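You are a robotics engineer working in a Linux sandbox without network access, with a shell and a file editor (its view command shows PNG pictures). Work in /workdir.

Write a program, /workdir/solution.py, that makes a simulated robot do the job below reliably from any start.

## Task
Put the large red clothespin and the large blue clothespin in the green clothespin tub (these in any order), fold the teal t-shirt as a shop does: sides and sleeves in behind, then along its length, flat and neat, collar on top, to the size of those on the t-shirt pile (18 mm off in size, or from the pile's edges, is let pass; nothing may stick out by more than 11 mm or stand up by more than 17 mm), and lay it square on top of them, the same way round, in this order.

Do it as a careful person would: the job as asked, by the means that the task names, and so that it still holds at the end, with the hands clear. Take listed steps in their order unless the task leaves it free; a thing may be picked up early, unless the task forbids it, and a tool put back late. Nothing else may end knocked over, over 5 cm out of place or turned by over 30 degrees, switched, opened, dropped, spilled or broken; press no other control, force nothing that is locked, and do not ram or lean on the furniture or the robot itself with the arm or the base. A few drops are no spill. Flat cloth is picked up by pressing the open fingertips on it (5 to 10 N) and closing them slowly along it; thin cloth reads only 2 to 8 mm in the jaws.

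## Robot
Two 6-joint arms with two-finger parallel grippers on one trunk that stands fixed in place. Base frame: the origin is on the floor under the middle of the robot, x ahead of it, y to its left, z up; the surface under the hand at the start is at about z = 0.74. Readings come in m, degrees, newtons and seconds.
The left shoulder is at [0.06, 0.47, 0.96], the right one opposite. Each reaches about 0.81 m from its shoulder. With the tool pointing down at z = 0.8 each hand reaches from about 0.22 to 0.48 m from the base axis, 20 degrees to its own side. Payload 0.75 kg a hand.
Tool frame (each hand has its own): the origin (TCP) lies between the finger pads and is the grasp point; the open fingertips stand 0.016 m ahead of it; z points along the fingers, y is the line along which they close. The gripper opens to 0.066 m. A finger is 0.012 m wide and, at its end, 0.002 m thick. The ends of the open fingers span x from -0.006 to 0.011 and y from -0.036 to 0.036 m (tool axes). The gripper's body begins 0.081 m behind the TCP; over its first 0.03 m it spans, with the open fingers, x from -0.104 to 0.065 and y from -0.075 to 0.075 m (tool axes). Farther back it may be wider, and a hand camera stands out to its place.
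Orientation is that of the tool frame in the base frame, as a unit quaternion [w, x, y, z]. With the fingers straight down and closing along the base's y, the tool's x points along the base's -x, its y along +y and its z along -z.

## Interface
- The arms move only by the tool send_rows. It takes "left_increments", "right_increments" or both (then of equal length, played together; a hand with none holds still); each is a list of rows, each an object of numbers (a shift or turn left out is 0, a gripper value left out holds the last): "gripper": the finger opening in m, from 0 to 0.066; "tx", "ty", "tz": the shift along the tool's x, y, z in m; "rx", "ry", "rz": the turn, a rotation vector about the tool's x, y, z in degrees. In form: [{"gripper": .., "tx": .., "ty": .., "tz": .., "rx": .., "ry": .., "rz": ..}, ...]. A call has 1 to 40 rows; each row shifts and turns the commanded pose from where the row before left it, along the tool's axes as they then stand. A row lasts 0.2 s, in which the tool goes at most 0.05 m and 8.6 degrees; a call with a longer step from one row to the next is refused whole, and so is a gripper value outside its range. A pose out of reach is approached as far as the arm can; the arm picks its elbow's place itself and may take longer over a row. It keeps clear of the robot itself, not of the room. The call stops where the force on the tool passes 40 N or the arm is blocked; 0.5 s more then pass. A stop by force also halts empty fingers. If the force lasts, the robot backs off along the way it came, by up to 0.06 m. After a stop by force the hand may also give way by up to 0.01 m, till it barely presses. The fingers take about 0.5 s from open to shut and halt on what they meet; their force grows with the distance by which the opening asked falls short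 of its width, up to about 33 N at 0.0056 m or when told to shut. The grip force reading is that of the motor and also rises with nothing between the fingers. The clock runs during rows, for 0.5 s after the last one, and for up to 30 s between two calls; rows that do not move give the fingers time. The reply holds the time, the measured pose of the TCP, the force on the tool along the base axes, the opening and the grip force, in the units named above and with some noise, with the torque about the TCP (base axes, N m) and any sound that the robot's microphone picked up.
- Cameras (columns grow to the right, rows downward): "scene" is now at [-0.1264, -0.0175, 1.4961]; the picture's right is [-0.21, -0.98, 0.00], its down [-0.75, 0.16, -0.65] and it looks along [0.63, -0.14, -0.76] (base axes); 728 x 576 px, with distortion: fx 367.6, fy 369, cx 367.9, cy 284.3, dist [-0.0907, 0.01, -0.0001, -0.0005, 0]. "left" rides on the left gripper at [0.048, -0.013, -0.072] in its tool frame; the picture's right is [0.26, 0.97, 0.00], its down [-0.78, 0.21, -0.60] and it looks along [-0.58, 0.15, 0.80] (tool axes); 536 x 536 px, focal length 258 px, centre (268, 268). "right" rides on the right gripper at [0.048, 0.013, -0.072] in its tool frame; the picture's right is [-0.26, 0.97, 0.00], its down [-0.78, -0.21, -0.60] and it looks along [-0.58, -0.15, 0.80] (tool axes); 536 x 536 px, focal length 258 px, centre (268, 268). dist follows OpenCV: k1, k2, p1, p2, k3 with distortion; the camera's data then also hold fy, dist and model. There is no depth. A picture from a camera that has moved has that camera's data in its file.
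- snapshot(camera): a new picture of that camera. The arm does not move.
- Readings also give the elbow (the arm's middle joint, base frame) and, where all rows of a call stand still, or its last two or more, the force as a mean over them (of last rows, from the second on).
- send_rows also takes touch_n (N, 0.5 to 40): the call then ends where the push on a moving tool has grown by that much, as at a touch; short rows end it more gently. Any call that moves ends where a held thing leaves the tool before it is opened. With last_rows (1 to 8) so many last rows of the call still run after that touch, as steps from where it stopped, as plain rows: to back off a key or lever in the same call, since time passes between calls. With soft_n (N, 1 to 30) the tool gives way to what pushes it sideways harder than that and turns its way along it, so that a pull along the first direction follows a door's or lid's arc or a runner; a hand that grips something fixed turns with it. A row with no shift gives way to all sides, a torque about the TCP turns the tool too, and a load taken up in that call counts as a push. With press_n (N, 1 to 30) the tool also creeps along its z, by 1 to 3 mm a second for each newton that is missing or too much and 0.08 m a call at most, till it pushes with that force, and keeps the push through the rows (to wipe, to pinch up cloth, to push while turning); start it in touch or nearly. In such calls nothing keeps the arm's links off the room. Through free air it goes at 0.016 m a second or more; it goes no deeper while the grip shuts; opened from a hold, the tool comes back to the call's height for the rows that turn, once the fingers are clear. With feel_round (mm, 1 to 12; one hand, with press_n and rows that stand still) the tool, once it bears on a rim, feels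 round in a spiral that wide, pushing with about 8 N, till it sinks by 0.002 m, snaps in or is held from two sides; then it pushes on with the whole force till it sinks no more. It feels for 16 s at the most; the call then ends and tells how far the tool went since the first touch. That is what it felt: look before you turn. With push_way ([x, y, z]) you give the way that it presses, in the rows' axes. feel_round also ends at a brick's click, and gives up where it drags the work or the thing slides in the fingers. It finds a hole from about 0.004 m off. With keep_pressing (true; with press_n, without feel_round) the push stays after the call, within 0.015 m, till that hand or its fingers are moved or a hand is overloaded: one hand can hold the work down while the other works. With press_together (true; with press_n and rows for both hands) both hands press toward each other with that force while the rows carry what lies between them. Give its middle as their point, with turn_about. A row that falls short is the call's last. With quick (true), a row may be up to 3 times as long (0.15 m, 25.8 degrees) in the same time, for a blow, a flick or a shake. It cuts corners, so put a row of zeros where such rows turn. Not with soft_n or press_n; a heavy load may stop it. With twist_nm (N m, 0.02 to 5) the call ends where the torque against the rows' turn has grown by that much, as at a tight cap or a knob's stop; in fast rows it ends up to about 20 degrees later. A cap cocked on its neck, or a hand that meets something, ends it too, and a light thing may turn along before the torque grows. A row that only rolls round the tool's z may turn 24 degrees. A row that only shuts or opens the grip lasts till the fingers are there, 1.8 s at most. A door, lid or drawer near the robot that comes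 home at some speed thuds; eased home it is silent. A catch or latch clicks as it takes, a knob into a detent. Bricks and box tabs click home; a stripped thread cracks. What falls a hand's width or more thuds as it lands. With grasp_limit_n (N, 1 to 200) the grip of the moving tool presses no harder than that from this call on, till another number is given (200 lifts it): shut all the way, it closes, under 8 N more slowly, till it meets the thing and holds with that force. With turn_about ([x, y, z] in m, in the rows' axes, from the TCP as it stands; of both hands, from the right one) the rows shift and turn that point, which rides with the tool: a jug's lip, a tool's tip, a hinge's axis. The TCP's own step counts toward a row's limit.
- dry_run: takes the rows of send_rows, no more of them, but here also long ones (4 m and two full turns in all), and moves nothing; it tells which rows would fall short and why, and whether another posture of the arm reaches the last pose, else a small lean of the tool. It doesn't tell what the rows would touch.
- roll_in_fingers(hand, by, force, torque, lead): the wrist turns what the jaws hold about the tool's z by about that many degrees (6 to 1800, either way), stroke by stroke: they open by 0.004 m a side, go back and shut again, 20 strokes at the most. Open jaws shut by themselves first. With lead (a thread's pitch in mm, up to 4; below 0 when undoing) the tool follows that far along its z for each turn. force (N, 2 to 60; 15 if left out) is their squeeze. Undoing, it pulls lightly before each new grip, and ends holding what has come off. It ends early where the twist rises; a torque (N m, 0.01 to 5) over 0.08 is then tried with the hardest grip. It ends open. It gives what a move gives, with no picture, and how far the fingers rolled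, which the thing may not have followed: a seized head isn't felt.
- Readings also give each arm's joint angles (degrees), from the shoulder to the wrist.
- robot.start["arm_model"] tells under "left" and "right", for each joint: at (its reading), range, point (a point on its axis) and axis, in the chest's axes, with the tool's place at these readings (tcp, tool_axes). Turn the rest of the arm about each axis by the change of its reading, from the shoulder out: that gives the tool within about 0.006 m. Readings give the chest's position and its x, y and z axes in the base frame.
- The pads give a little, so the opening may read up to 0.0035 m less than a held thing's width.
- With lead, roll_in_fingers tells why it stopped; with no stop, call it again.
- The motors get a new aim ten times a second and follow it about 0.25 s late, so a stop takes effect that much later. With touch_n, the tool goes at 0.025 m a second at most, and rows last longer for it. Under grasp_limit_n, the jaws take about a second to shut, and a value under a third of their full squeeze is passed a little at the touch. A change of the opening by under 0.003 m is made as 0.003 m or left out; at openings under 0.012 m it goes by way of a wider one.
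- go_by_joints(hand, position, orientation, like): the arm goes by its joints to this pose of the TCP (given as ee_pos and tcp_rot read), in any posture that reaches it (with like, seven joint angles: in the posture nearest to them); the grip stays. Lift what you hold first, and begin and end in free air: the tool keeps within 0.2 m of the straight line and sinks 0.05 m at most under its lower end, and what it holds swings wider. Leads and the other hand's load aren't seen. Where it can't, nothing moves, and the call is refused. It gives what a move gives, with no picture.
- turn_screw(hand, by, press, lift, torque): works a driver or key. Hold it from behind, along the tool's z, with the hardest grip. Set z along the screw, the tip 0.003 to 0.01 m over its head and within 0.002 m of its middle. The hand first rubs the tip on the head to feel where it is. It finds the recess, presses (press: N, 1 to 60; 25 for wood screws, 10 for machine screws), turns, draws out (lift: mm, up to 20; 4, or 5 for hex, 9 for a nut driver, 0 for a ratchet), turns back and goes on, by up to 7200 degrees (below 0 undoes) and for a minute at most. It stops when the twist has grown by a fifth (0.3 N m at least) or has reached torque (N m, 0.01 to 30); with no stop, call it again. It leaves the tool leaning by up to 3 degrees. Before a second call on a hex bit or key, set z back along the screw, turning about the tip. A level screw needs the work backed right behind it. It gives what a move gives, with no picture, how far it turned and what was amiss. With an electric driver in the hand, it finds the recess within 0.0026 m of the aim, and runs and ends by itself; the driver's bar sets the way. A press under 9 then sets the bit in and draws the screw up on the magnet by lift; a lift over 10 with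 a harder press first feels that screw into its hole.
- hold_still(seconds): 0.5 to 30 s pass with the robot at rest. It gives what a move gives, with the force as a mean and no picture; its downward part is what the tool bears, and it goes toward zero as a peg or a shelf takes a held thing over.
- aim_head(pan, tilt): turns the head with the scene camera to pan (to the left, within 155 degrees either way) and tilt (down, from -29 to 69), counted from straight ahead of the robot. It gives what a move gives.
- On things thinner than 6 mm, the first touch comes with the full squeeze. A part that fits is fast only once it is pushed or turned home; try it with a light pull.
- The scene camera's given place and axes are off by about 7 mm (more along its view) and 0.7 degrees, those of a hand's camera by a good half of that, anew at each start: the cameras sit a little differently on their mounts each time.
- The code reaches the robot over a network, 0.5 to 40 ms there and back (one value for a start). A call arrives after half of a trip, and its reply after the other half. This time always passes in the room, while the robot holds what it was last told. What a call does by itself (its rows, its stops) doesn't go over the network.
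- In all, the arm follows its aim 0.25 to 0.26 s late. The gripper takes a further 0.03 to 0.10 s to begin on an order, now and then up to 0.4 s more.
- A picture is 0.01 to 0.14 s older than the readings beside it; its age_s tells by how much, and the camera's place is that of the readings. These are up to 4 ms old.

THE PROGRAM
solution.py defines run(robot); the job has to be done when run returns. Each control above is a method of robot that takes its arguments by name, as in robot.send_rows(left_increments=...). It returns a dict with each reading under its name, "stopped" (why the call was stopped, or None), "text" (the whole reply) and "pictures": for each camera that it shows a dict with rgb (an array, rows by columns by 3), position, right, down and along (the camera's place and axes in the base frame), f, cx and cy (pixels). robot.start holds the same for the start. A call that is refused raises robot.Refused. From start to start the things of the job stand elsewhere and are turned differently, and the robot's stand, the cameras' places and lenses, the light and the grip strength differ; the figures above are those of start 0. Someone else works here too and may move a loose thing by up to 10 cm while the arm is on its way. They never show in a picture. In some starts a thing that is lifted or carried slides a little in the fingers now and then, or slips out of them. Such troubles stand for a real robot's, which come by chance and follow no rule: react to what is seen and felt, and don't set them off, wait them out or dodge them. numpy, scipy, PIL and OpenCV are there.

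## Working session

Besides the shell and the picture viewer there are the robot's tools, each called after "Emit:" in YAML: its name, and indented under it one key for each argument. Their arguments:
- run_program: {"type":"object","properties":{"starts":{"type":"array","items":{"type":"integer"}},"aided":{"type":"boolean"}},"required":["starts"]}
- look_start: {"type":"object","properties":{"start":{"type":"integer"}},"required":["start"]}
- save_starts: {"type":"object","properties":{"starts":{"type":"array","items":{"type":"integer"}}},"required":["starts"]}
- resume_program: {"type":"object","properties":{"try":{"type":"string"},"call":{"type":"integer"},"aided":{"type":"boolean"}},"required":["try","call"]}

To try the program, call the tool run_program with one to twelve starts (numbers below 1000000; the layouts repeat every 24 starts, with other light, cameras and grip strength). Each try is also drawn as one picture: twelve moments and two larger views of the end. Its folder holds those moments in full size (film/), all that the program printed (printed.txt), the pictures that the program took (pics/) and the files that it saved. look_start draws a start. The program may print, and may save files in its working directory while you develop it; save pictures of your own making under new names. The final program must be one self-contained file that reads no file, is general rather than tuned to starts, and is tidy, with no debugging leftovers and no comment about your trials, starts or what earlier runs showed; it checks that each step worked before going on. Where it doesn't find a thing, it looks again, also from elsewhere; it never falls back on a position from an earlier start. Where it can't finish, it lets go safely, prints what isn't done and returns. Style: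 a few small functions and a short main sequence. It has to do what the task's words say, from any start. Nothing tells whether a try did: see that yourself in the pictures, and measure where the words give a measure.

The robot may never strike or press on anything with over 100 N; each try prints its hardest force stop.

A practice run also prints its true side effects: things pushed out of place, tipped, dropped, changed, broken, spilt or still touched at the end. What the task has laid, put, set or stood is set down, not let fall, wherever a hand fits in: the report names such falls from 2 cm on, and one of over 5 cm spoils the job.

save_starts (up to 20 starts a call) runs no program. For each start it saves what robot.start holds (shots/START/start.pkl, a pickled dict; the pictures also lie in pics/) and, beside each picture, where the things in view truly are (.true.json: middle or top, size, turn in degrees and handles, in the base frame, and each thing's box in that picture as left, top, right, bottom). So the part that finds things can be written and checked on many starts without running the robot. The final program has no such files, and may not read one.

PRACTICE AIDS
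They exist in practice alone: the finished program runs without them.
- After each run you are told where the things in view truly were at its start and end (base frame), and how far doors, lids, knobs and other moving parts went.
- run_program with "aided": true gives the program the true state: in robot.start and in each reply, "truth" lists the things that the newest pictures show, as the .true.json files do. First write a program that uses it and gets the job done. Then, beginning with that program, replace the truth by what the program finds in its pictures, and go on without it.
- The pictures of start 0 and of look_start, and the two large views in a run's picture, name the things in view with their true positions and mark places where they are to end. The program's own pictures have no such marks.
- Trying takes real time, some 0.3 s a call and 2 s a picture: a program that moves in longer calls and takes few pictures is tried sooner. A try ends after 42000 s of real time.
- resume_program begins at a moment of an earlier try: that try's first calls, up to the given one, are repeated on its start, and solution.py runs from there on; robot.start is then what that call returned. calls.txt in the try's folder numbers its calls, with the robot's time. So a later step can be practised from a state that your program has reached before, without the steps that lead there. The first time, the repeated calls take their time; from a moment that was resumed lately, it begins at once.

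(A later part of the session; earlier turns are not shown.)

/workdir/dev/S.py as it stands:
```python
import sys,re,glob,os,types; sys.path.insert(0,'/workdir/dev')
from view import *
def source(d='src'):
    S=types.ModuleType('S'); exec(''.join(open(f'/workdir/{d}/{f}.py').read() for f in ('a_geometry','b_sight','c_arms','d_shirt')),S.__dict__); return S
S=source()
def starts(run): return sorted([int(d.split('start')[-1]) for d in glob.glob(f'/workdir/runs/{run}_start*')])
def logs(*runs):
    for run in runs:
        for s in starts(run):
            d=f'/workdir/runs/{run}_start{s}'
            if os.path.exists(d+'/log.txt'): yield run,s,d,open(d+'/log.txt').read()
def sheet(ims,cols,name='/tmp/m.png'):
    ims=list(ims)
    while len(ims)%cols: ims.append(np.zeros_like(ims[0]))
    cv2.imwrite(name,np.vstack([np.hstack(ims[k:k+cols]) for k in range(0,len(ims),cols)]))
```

View /tmp/m.png

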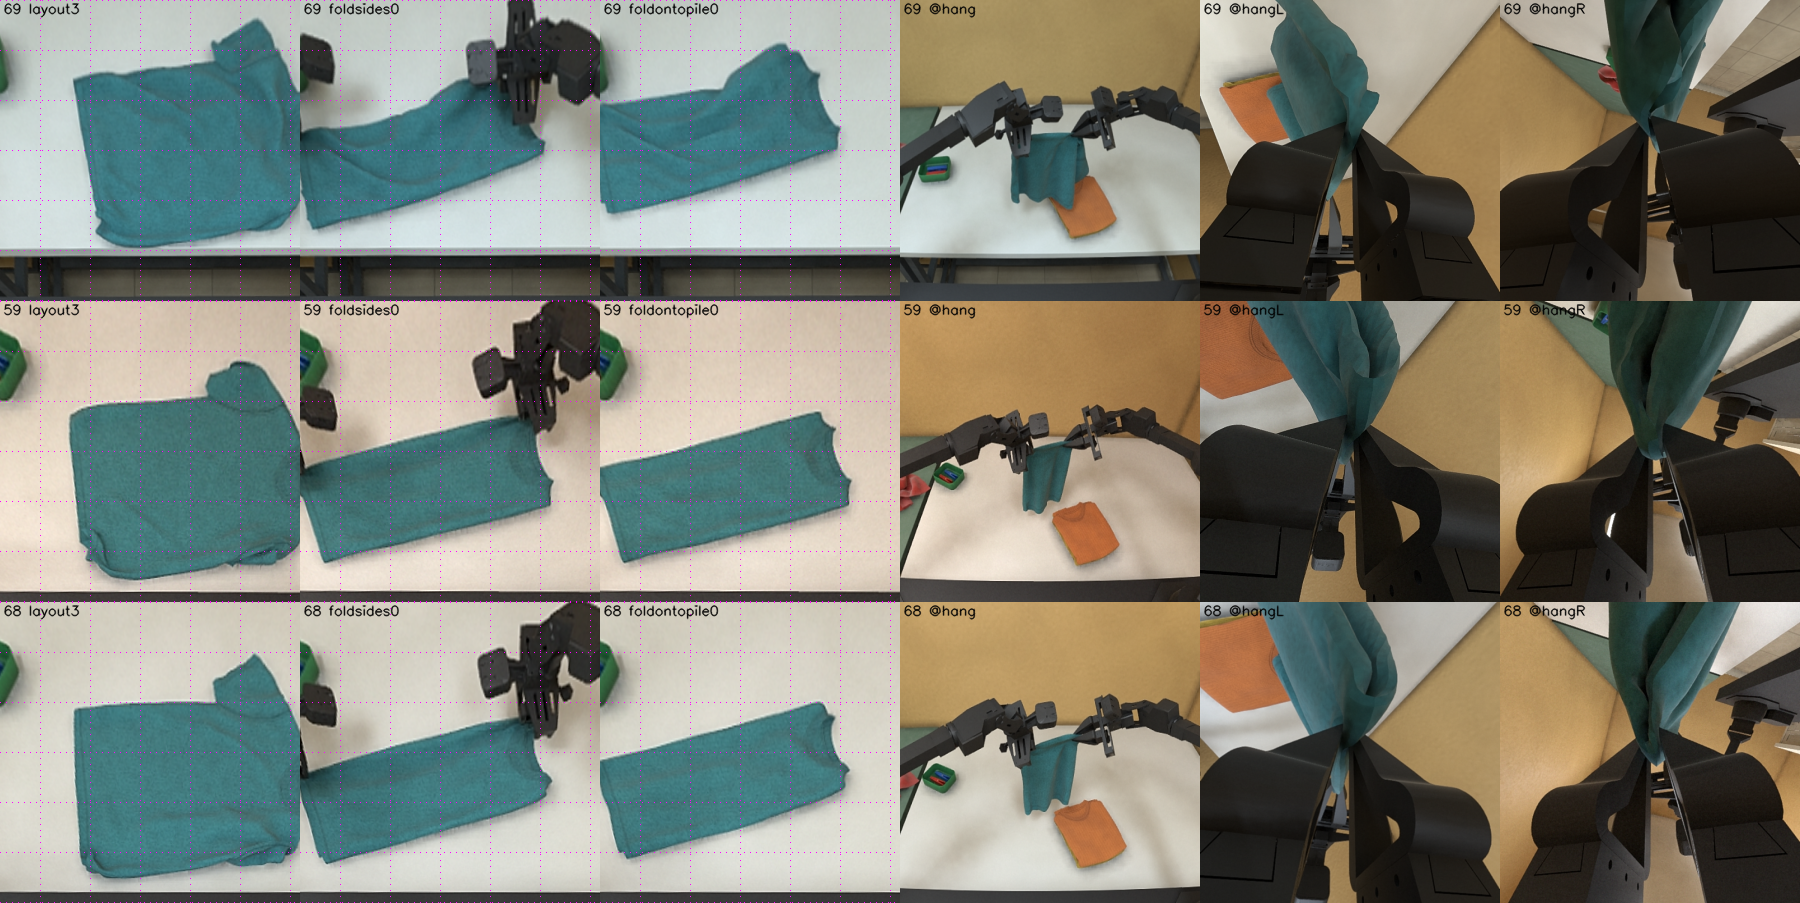

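```bash
cd /workdir; cat /tmp/s3.py; python3 /tmp/s3.py 030 031
```

```text
import sys; sys.path.insert(0,'/workdir/dev')
from S import *
for run,s,d,L in logs(*sys.argv[1:]):
    lay=None; k=0; moves=[]
    for l in L.split('\n'):
        m=re.match(r'>> (spread|turn_over|lay_by_hem|lay_by_side)(.*)',l)
        if m: moves.append(m[1][-4:]+('-' if m[2].endswith('-1]') else ''))
        m=re.search(r'snap scene (foldsides\d+|foldontopile\d) own=(\[\[.*?\]\]) neck=(\[.*?\]) open=(\S+) top=(\S+)',l)
        if m:
            own=np.array(eval(m[2])); neck=np.array(eval(m[3])); p=tagged(d,m[1])
            if p is None: continue
            u,v=S.unit(-80),S.unit(10)
            o=S.cloth(p,0.748); mid=o.mean(0); e=S.edges(o,mid,-80,(-0.04,0.04)).mean(0)
            far=mid@v+e[1]
            print(run,s,m[1],' '.join(moves[-2:]),'w',round((e[1]-e[0])*1000),'H2 H1 S1 S2 neck (from neck)',((own@v-neck@v)*1000).astype(int),'z',((own[:,2]-0.74)*1000).round().astype(int),'top',m[5]); moves=[]
030 4 foldsides0 _hem side- w 191 H2 H1 S1 S2 neck (from neck) [ 33 -20  45 -77] z [2 2 3 8] top 0.77
030 4 foldsides1  w 190 H2 H1 S1 S2 neck (from neck) [ 31 -21  44 -88] z [ 2  2  3 10] top 0.772
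030 4 foldsides2  w 197 H2 H1 S1 S2 neck (from neck) [ 32 -40  32 -89] z [2 2 4 5] top 0.771
030 4 foldontopile0  w 197 H2 H1 S1 S2 neck (from neck) [ 28 -41  33 -88] z [2 1 3 5] top 0.762
030 6 foldsides0 side side w 197 H2 H1 S1 S2 neck (from neck) [ -5   1  23 -67] z [ 3  1  1 24] top 0.781
030 6 foldontopile0  w 194 H2 H1 S1 S2 neck (from neck) [ -2   5  29 -62] z [ 2  1  1 22] top 0.78
030 7 foldsides0 _hem side- w 200 H2 H1 S1 S2 neck (from neck) [  6 -44  26 -88] z [3 1 1 5] top 0.775
030 7 foldontopile0  w 199 H2 H1 S1 S2 neck (from neck) [  6 -42  29 -87] z [2 1 1 5] top 0.761
030 13 foldsides0 _hem side- w 195 H2 H1 S1 S2 neck (from neck) [ 40 -10  44 -74] z [3 2 1 7] top 0.772
030 13 foldontopile0  w 195 H2 H1 S1 S2 neck (from neck) [ 39  -9  45 -73] z [2 2 1 7] top 0.77
030 17 foldsides0 _hem side- w 199 H2 H1 S1 S2 neck (from neck) [ 48 -27  52 -65] z [2 1 1 7] top 0.768
030 17 foldontopile0  w 198 H2 H1 S1 S2 neck (from neck) [ 49 -25  54 -63] z [2 1 1 7] top 0.769
030 20 foldsides0 _hem side- w 206 H2 H1 S1 S2 neck (from neck) [ 39 -34  38 -64] z [ 4  1  1 10] top 0.77
030 20 foldsides1  w 195 H2 H1 S1 S2 neck (from neck) [ 39 -18  62 -71] z [2 1 1 6] top 0.771
030 20 foldontopile0  w 193 H2 H1 S1 S2 neck (from neck) [ 36 -20  61 -72] z [2 1 1 7] top 0.76
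030 22 foldsides0 _hem side- w 195 H2 H1 S1 S2 neck (from neck) [ 21 -43  56 -70] z [2 2 1 8] top 0.769
030 22 foldontopile0  w 193 H2 H1 S1 S2 neck (from neck) [ 20 -43  56 -70] z [2 2 1 7] top 0.765
030 35 foldsides0 _hem side- w 205 H2 H1 S1 S2 neck (from neck) [ 47 -40  44 -53] z [2 2 1 5] top 0.772
030 35 foldsides1  w 194 H2 H1 S1 S2 neck (from neck) [ 52 -15  67 -54] z [ 2  2  1 14] top 0.77
030 35 foldontopile0  w 193 H2 H1 S1 S2 neck (from neck) [ 53 -13  68 -54] z [ 2  2  1 13] top 0.77
030 44 foldsides0 _hem side- w 194 H2 H1 S1 S2 neck (from neck) [ 20 -20  44 -82] z [2 2 1 7] top 0.767
030 44 foldontopile0  w 190 H2 H1 S1 S2 neck (from neck) [ 22 -17  47 -80] z [2 2 1 7] top 0.761
030 45 foldsides0 side side w 189 H2 H1 S1 S2 neck (from neck) [ 28 -24  48 -70] z [2 2 1 7] top 0.764
030 45 foldsides1  w 194 H2 H1 S1 S2 neck (from neck) [ 30 -28  43 -73] z [ 2  2  1 10] top 0.763
030 45 foldontopile0  w 197 H2 H1 S1 S2 neck (from neck) [ 26 -28  44 -72] z [ 2  2  1 10] top 0.762
030 46 foldsides0 _hem side- w 193 H2 H1 S1 S2 neck (from neck) [ 21 -22  55 -83] z [2 2 1 6] top 0.765
030 46 foldontopile0  w 191 H2 H1 S1 S2 neck (from neck) [ 22 -19  57 -83] z [2 2 1 6] top 0.761
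031 48 foldsides0 _hem side- w 192 H2 H1 S1 S2 neck (from neck) [  0 -48  51 -76] z [3 2 1 7] top 0.771
031 48 foldsides1  w 194 H2 H1 S1 S2 neck (from neck) [ -3 -53  37 -78] z [2 2 1 6] top 0.767
031 48 foldontopile0  w 194 H2 H1 S1 S2 neck (from neck) [ -1 -53  39 -78] z [2 2 1 6] top 0.763
031 52 foldsides0 _hem side- w 193 H2 H1 S1 S2 neck (from neck) [  5 -49  56 -58] z [ 9  2  1 13] top 0.77
031 52 foldontopile0  w 195 H2 H1 S1 S2 neck (from neck) [  5 -46  58 -56] z [ 8  2  1 13] top 0.768
031 54 foldsides0 _hem side- w 194 H2 H1 S1 S2 neck (from neck) [-12 -58  49 -82] z [2 2 1 7] top 0.772
031 54 foldontopile0  w 192 H2 H1 S1 S2 neck (from neck) [-12 -59  49 -82] z [2 2 1 7] top 0.765
031 55 foldsides0 _hem side- w 200 H2 H1 S1 S2 neck (from neck) [ 15 -57  64 -25] z [ 2  2  2 11] top 0.773
031 55 foldontopile0  w 197 H2 H1 S1 S2 neck (from neck) [ 16 -55  66 -24] z [ 2  2  2 11] top 0.768
031 59 foldsides0 _hem side- w 198 H2 H1 S1 S2 neck (from neck) [ -2 -55  33 -78] z [2 2 1 6] top 0.77
031 59 foldontopile0  w 195 H2 H1 S1 S2 neck (from neck) [ -3 -56  33 -80] z [2 1 1 6] top 0.761
031 60 foldsides0 _hem side- w 192 H2 H1 S1 S2 neck (from neck) [-11 -74  44 -83] z [2 1 1 5] top 0.767
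031 60 foldsides1  w 194 H2 H1 S1 S2 neck (from neck) [-14 -80  55 -90] z [ 2  1  1 10] top 0.766
031 60 foldsides2  w 194 H2 H1 S1 S2 neck (from neck) [-12 -87  47 -91] z [ 2  2  1 10] top 0.765
031 60 foldontopile0  w 194 H2 H1 S1 S2 neck (from neck) [-14 -87  48 -91] z [ 2  2  1 10] top 0.762
031 61 foldsides0 _hem side- w 188 H2 H1 S1 S2 neck (from neck) [-19 -58  44 -90] z [2 2 1 5] top 0.77
031 61 foldsides1  w 191 H2 H1 S1 S2 neck (from neck) [-20 -63  35 -93] z [2 2 1 8] top 0.773
031 61 foldsides2  w 197 H2 H1 S1 S2 neck (from neck) [-20 -81  21 -94] z [ 2  1  1 10] top 0.771
031 61 foldontopile0  w 197 H2 H1 S1 S2 neck (from neck) [-20 -80  22 -95] z [2 1 1 9] top 0.763
031 65 foldsides0 _hem side- w 194 H2 H1 S1 S2 neck (from neck) [-15 -70  36 -89] z [2 2 1 5] top 0.771
031 65 foldontopile0  w 192 H2 H1 S1 S2 neck (from neck) [-13 -68  38 -88] z [2 1 1 5] top 0.762
031 68 foldsides0 _hem side- w 189 H2 H1 S1 S2 neck (from neck) [-12 -67  40 -90] z [2 2 4 8] top 0.773
031 68 foldsides1  w 190 H2 H1 S1 S2 neck (from neck) [-14 -78  33 -95] z [2 2 4 9] top 0.771
031 68 foldsides2  w 200 H2 H1 S1 S2 neck (from neck) [-15 -92  24 -96] z [ 2  2  5 10] top 0.774
031 68 foldontopile0  w 200 H2 H1 S1 S2 neck (from neck) [-13 -89  26 -94] z [2 2 5 9] top 0.764
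031 69 foldsides0 _hem side- w 179 H2 H1 S1 S2 neck (from neck) [  6 -56  86 -18] z [2 2 1 5] top 0.787
031 69 foldsides1  w 181 H2 H1 S1 S2 neck (from neck) [  5 -77  66 -17] z [2 2 1 5] top 0.781
031 69 foldsides2  w 187 H2 H1 S1 S2 neck (from neck) [ 13 -77  55 -18] z [2 2 1 5] top 0.784
031 69 foldsides3  w 195 H2 H1 S1 S2 neck (from neck) [ 23 -74  57 -17] z [2 2 1 6] top 0.787
031 69 foldontopile0  w 194 H2 H1 S1 S2 neck (from neck) [ 24 -68  62 -13] z [2 2 1 6] top 0.778
031 70 foldsides0 _hem side- w 194 H2 H1 S1 S2 neck (from neck) [ -4 -59  50 -74] z [ 3  1  1 14] top 0.768
031 70 foldontopile0  w 191 H2 H1 S1 S2 neck (from neck) [ -2 -57  53 -72] z [ 3  1  1 13] top 0.767
031 71 foldsides0 _hem side- w 195 H2 H1 S1 S2 neck (from neck) [  9 -58  40 -89] z [2 1 3 7] top 0.771
031 71 foldontopile0  w 192 H2 H1 S1 S2 neck (from neck) [  9 -56  42 -88] z [2 1 3 7] top 0.763
```

```bash
cd /workdir; COLS=3 python3 dev/view.py 031 69 layout2,layout3,@takefarfoldR0 0.2 0.8 -0.32 0.28 0.001; cp /tmp/m.png /tmp/a.png; COLS=6 RES=0.0011 python3 dev/pk.py 031 59,60 drapeevenly0,drapeevenly1,drapeevenly2,pulled,end0,end1; python3 -c "
import cv2,numpy as np
a=cv2.imread('/tmp/a.png'); b=cv2.imread('/tmp/m.png'); w=min(a.shape[1],b.shape[1])
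cv2.imwrite('/tmp/m.png',np.vstack([a[:,:w],b[:,:w]]))"; grep -v '!!\|PILE' runs/031_start69/log.txt | sed -n '/layout2/,/>> fold_sides/p' | cut -c1-220;  grep -v '!!\|PILE' runs/031_start59/log.txt | grep 'snap scene \(drape\|pull\|end\|hang\)\|DRAPE\|box' | cut -c1-220
```

```text
#70 snap scene layout2 own=[[0.684, -0.164, 0.742], [0.687, 0.161, 0.749], [0.306, 0.248, 0.737], [0.305, -0.206, 0.713]] neck=[0.308, -0.001, 0.638] open=0.82 top=0.758  [-0.021  0.002  0.   ]
<< hem_angle [-180, 0.004]
>> lay_by_side ['S', 'pic', '[..]', -180, -1]
>> pinch ['pic', {'left': [0.66, 0.154, 0.0], 'right': [0.346, 0.151, 0.0]}]
#71 t=137.7 r=1026 l [0.652 0.16  0.784] [-27  24 -13] err=[-3  3 -2] F=[-9.2, 4.7, 4.2] w=0.041
#71 t=137.7 r=1026 r [0.347 0.143 0.787] [65 13 27] err=[ 4 -2  1] F=[-3.1, -6.1, 2.9] w=0.0416
#72 snap left laybysideL0 
<< offset [0.004, -0.0, -0.0]
#73 snap right laybysideR0 
<< offset [-0.0, -0.0, -0.0]
#74 t=140.4 r=1068 l [0.665 0.148 0.762] [-28  26 -14] err=[ 4 -7 14] F=[8.2, -5.4, 8.9] w=0.0035
#74 t=140.4 r=1068 r [0.349 0.152 0.764] [65 14 29] err=[ 8  7 17] F=[-3.5, -9.7, 9.1] w=0.0038
<< pinch {'left': [0.666, 0.152, 0.0], 'right': [0.344, 0.152, 0.0]}
#75 t=149.0 r=1238 l [0.379 0.159 0.785] [18 -1  0] err=[41 -2 17] F=[6.8, -7.0, -5.0] w=0.0032
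#75 t=149.0 r=1238 r [ 0.388 -0.158  0.784] [111  -1   0] err=[38  3 16] F=[7.2, 7.7, -4.0] w=0.0019
#76 t=149.9 r=1258 l [0.342 0.159 0.766] [18  0  0] err=[ 3 -2 -2] F=[5.8, -6.2, -2.2] w=0.0032
#76 t=149.9 r=1258 r [ 0.35  -0.158  0.764] [111   0   0] err=[ 0  3 -4] F=[5.7, 6.1, -3.6] w=0.0019
#77 t=150.8 r=1277 l [0.34  0.161 0.766] [18 -1  0] err=[ 1  0 -6] F=[5.1, -5.2, -5.6] w=0.0349
#77 t=150.8 r=1277 r [ 0.349 -0.159  0.766] [111   0   0] err=[-1  2 -6] F=[4.3, 5.0, -4.6] w=0.0352
#78 t=154.6 r=1296 l [0.328 0.496 0.994] [ 0 -1 -1] err=[-2 -4 -5] F=[0.2, -0.6, -3.8] w=0.0349
#78 t=154.6 r=1296 r [ 0.328 -0.498  0.994] [ 1 -1  1] err=[-2  2 -6] F=[1.1, 0.3, -3.8] w=0.0352
#79 snap scene layout3 own=[[0.625, 0.224, 0.754], [0.339, 0.182, 0.742], [0.369, -0.12, 0.741], [0.748, -0.14, 0.742]] neck=[0.538, -0.232, 0.742] open=0.81 top=0.779  [-0.021  0.002  0.   ]
<< hem_angle [-81, 0.005]
<< fold_lines [[0.474, 0.211, 0.0], -84.218, [0.538, -0.251, 0.0]]
<< front_rib 0.121
>> fold_sides ['S', 'pic']
<< box [[0.42, -0.606, 0.0], 6.789]
<< box [[0.413, -0.383, 0.0], 0.0]
<< box [[0.389, -0.224, 0.0], 22.109]
#102 snap scene hang own=[[0.445, -0.022, 0.833], [0.496, -0.084, 0.831], [0.431, -0.045, 0.929], [0.502, -0.072, 0.935]] neck=[0.476, -0.049, 0.873] open=0.09 top=1.087  [ 0.012 -0.007  0.   ]
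DRAPE 0 {'asides': {'left': 0.051, 'right': -0.052}, 'outs': {'left': 23.0, 'right': 47.0}, 'roll': 22, 'wider': 0.018, 'skew': -0.006} [[0.389, -0.224, 0.0], 22.109]
#106 snap scene drapeevenly0 own=[[0.469, -0.121, 0.788], [0.529, -0.202, 0.788], [0.399, -0.177, 0.786], [0.435, -0.228, 0.805]] neck=[0.461, -0.184, 0.796] open=0.24 top=0.847  [ 0.012 -0.007  0.   ]
DRAPE 1 {'asides': {'left': 0.051, 'right': -0.052}, 'outs': {'left': 23.0, 'right': 47.0}, 'roll': 22, 'wider': 0.018, 'skew': 0.012} [[0.392, -0.231, 0.0], 22.109]
#109 snap scene drapeevenly1 own=[[0.476, -0.118, 0.79], [0.53, -0.224, 0.792], [0.406, -0.194, 0.786], [0.436, -0.247, 0.799]] neck=[0.465, -0.184, 0.789] open=0.26 top=0.847  [ 0.012 -0.007  0.   ]
DRAPE 2 {'asides': {'left': 0.051, 'right': -0.052}, 'outs': {'left': 23.0, 'right': 47.0}, 'roll': 22, 'wider': 0.018, 'skew': 0.012} [[0.393, -0.233, 0.0], 22.109]
#112 snap scene drapeevenly2 own=[[0.48, -0.124, 0.79], [0.528, -0.222, 0.789], [0.407, -0.2, 0.787], [0.436, -0.25, 0.802]] neck=[0.465, -0.18, 0.796] open=0.26 top=0.851  [ 0.012 -0.007  0.   ]
#119 snap scene pulled own=[[0.476, -0.128, 0.792], [0.522, -0.231, 0.791], [0.403, -0.204, 0.787], [0.43, -0.256, 0.801]] neck=[0.461, -0.187, 0.796] open=0.26 top=0.836  [ 0.012 -0.007  0.   ]
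#122 snap scene end0 own=[[0.476, -0.128, 0.792], [0.522, -0.231, 0.791], [0.403, -0.204, 0.787], [0.43, -0.256, 0.801]] neck=[0.462, -0.187, 0.795] open=0.28 top=0.831 [[0.253, -0.19, 0.81], [0.328, -0.373, 0.797], [0.5
#127 snap scene end1 own=[[0.475, -0.127, 0.792], [0.523, -0.231, 0.791], [0.403, -0.204, 0.786], [0.429, -0.257, 0.797]] neck=[0.461, -0.187, 0.795] open=0.29 top=0.827 [[0.242, -0.197, 0.798], [0.325, -0.374, 0.79], [0
```

View /tmp/m.png

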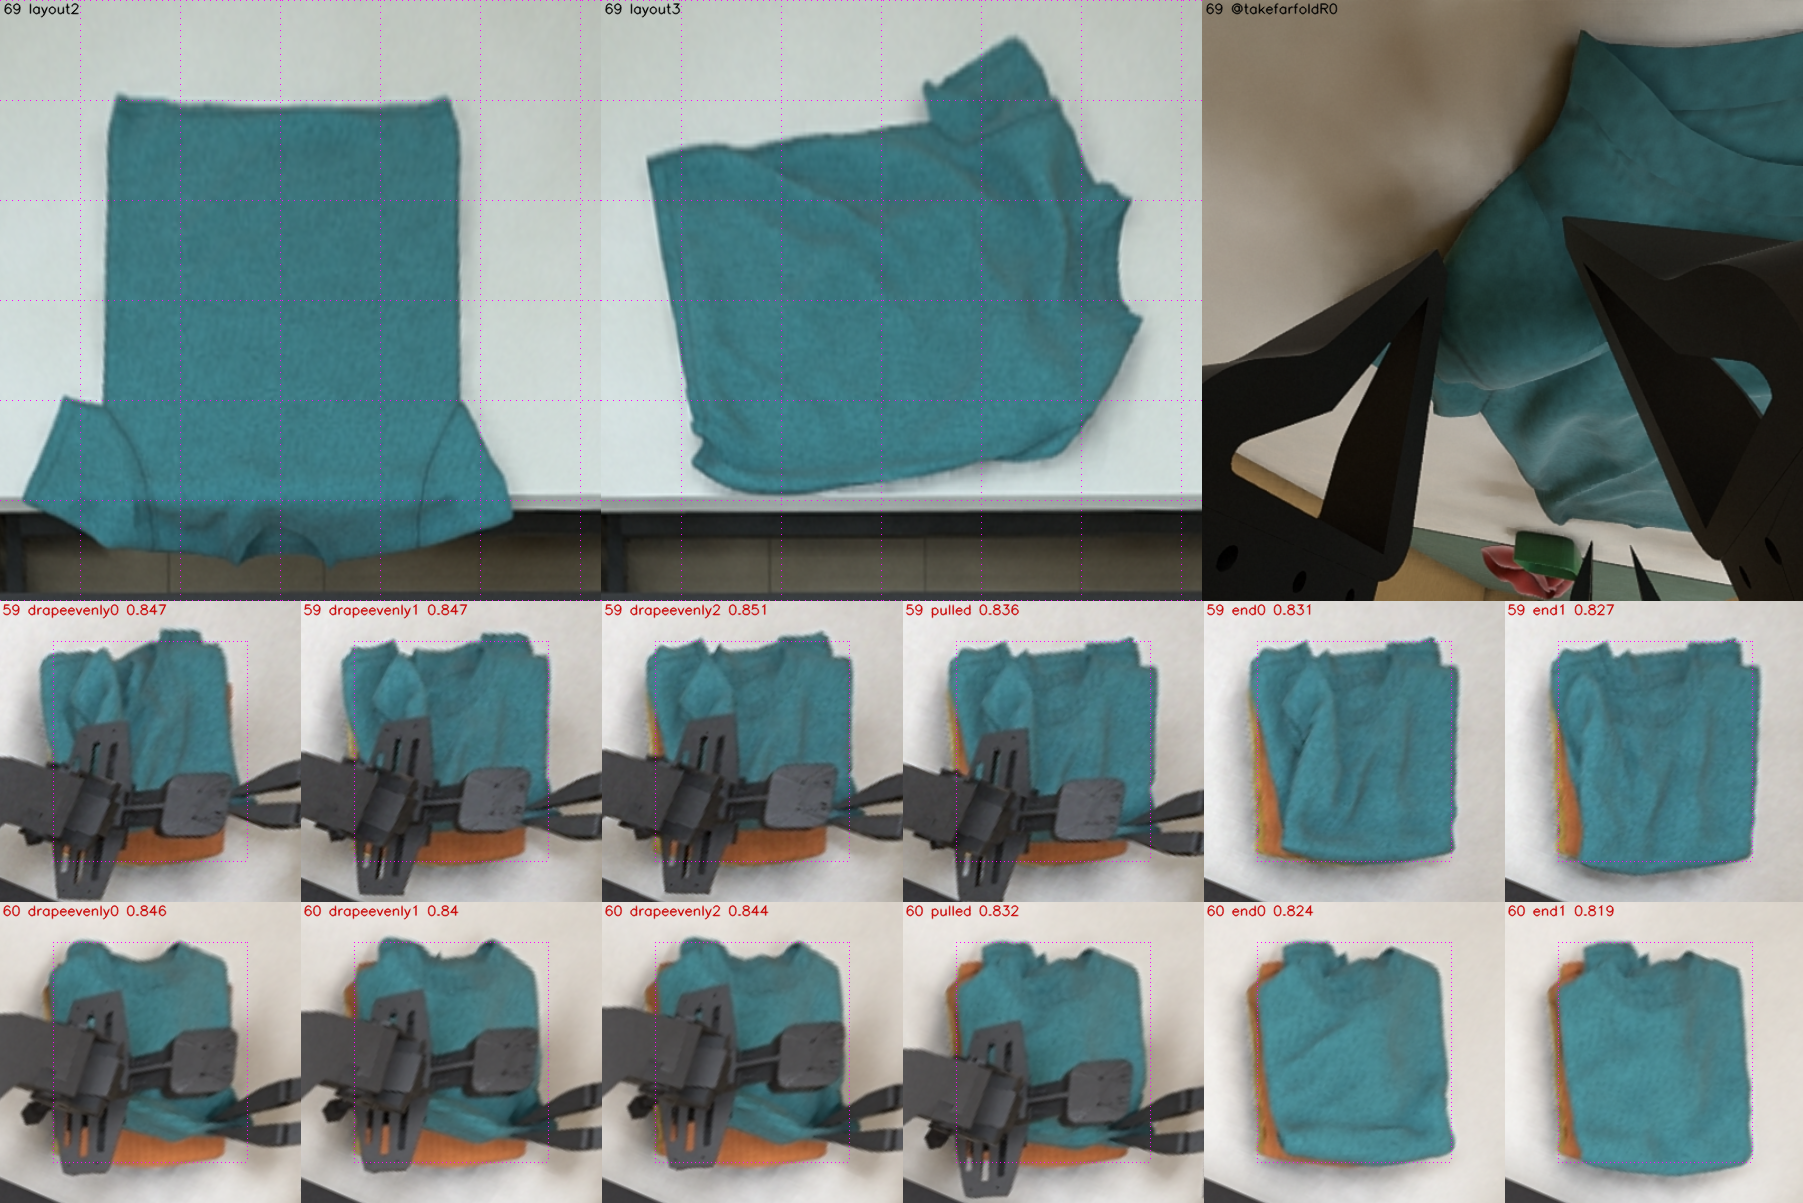

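```bash
cd /workdir; cat /tmp/s6.py; python3 /tmp/s6.py 031 2>&1 | head -40; COLS=4 RES=0.00075 python3 dev/pk.py 031 all drapeevenly0
```

```text
import sys; sys.path.insert(0,'/workdir/dev')
from S import *
for run,s,d,L in logs(*sys.argv[1:]):
    ta=re.findall(r'<< tips_aside (\S+)',L)[:2]
    for m in re.finditer(r'DRAPE (\d+) (\{.*\}) (\[\[.*\])\nHANDS \w+ (.*)',L):
        hang=eval(m[2]); c,yaw=eval(m[3]); H=eval(m[4]); u,v=S.unit(yaw),S.unit(yaw+90); B=np.array([u,v,S.UP])
        aim=B@(S.tips(np.array(H['left'][0]))-S.tips(np.array(H['right'][0]))); po=B@(S.tips(np.array(H['left'][1]))-S.tips(np.array(H['right'][1])))
        F=re.findall(r'F=(\[.*?\])',L[:m.start()])[-2:]; F=[B@eval(f) for f in F]
        n=re.search(r'neck=(\[.*?\]) open=\S+ top=(\S+)',L[m.end():]); neck=B@(np.array(eval(n[1]))-c)
        if m[1]=='0': print(run,s,ta,'take',round((hang['asides']['left']-hang['asides']['right'])*1000),'aim',(aim*1000).round(),'read',(po*1000).round(),'Fv',round(F[0][1]),round(F[1][1]),'neck',(neck[:2]*1000).round(),n[2],'togo',re.findall(r'TOGO \w+ (\S+)',L)[:2])
031 48 ['0.011', '-0.004'] take 102 aim [ -6. 120.   0.] read [ -1. 114.   3.] Fv 9 -3 neck [106.  11.] 0.841 togo ['20', '15']
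031 52 ['0.013', '-0.012'] take 101 aim [ -6. 119.   0.] read [ -2. 112.   2.] Fv 2 -1 neck [99. 16.] 0.836 togo ['5', '1']
031 54 ['-0.007', '0.007'] take 95 aim [ -6. 113.   0.] read [ -2. 105.   0.] Fv 16 0 neck [120.   3.] 0.835 togo ['15', '15']
031 55 ['-0.003', '0.006'] take 96 aim [ -6. 114.  -0.] read [ -3. 108.   1.] Fv 18 1 neck [112.  -8.] 0.84 togo ['20', '6']
031 59 ['0.013', '-0.006'] take 103 aim [ -6. 121.   0.] read [  2. 112.  -5.] Fv 16 2 neck [82. 10.] 0.847 togo ['3', '14']
031 60 ['0.007', '-0.002'] take 101 aim [ -6. 119.   0.] read [ -0. 111.   3.] Fv -4 -4 neck [102.  27.] 0.846 togo ['24', '-7']
031 61 ['0.006', '-0.016'] take 102 aim [ -6. 120.   0.] read [  4. 114.  -1.] Fv 13 1 neck [107.  40.] 0.842 togo ['10', '4']
031 65 ['-0.008', '0.013'] take 102 aim [ -6. 120.   0.] read [  2. 109.  -4.] Fv 14 1 neck [131.  25.] 0.835 togo ['21', '10']
031 68 ['0.008', '-0.005'] take 100 aim [ -6. 118.  -0.] read [  1. 111.   4.] Fv 15 1 neck [107.   7.] 0.839 togo ['12', '21']
031 69 ['0.004', '0.002'] take 122 aim [ -6. 140.  -0.] read [  1. 140.   6.] Fv -4 -1 neck [113.  -5.] 0.839 togo ['20', '5']
031 70 ['0.01', '-0.011'] take 107 aim [ -6. 125.   0.] read [ -5. 118.   4.] Fv -3 -2 neck [109.   3.] 0.845 togo ['5', '-2']
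031 71 ['0.008', '-0.003'] take 102 aim [ -6. 120.  -0.] read [ -1. 113.  -7.] Fv 10 0 neck [104.  30.] 0.842 togo ['10', '4']
```

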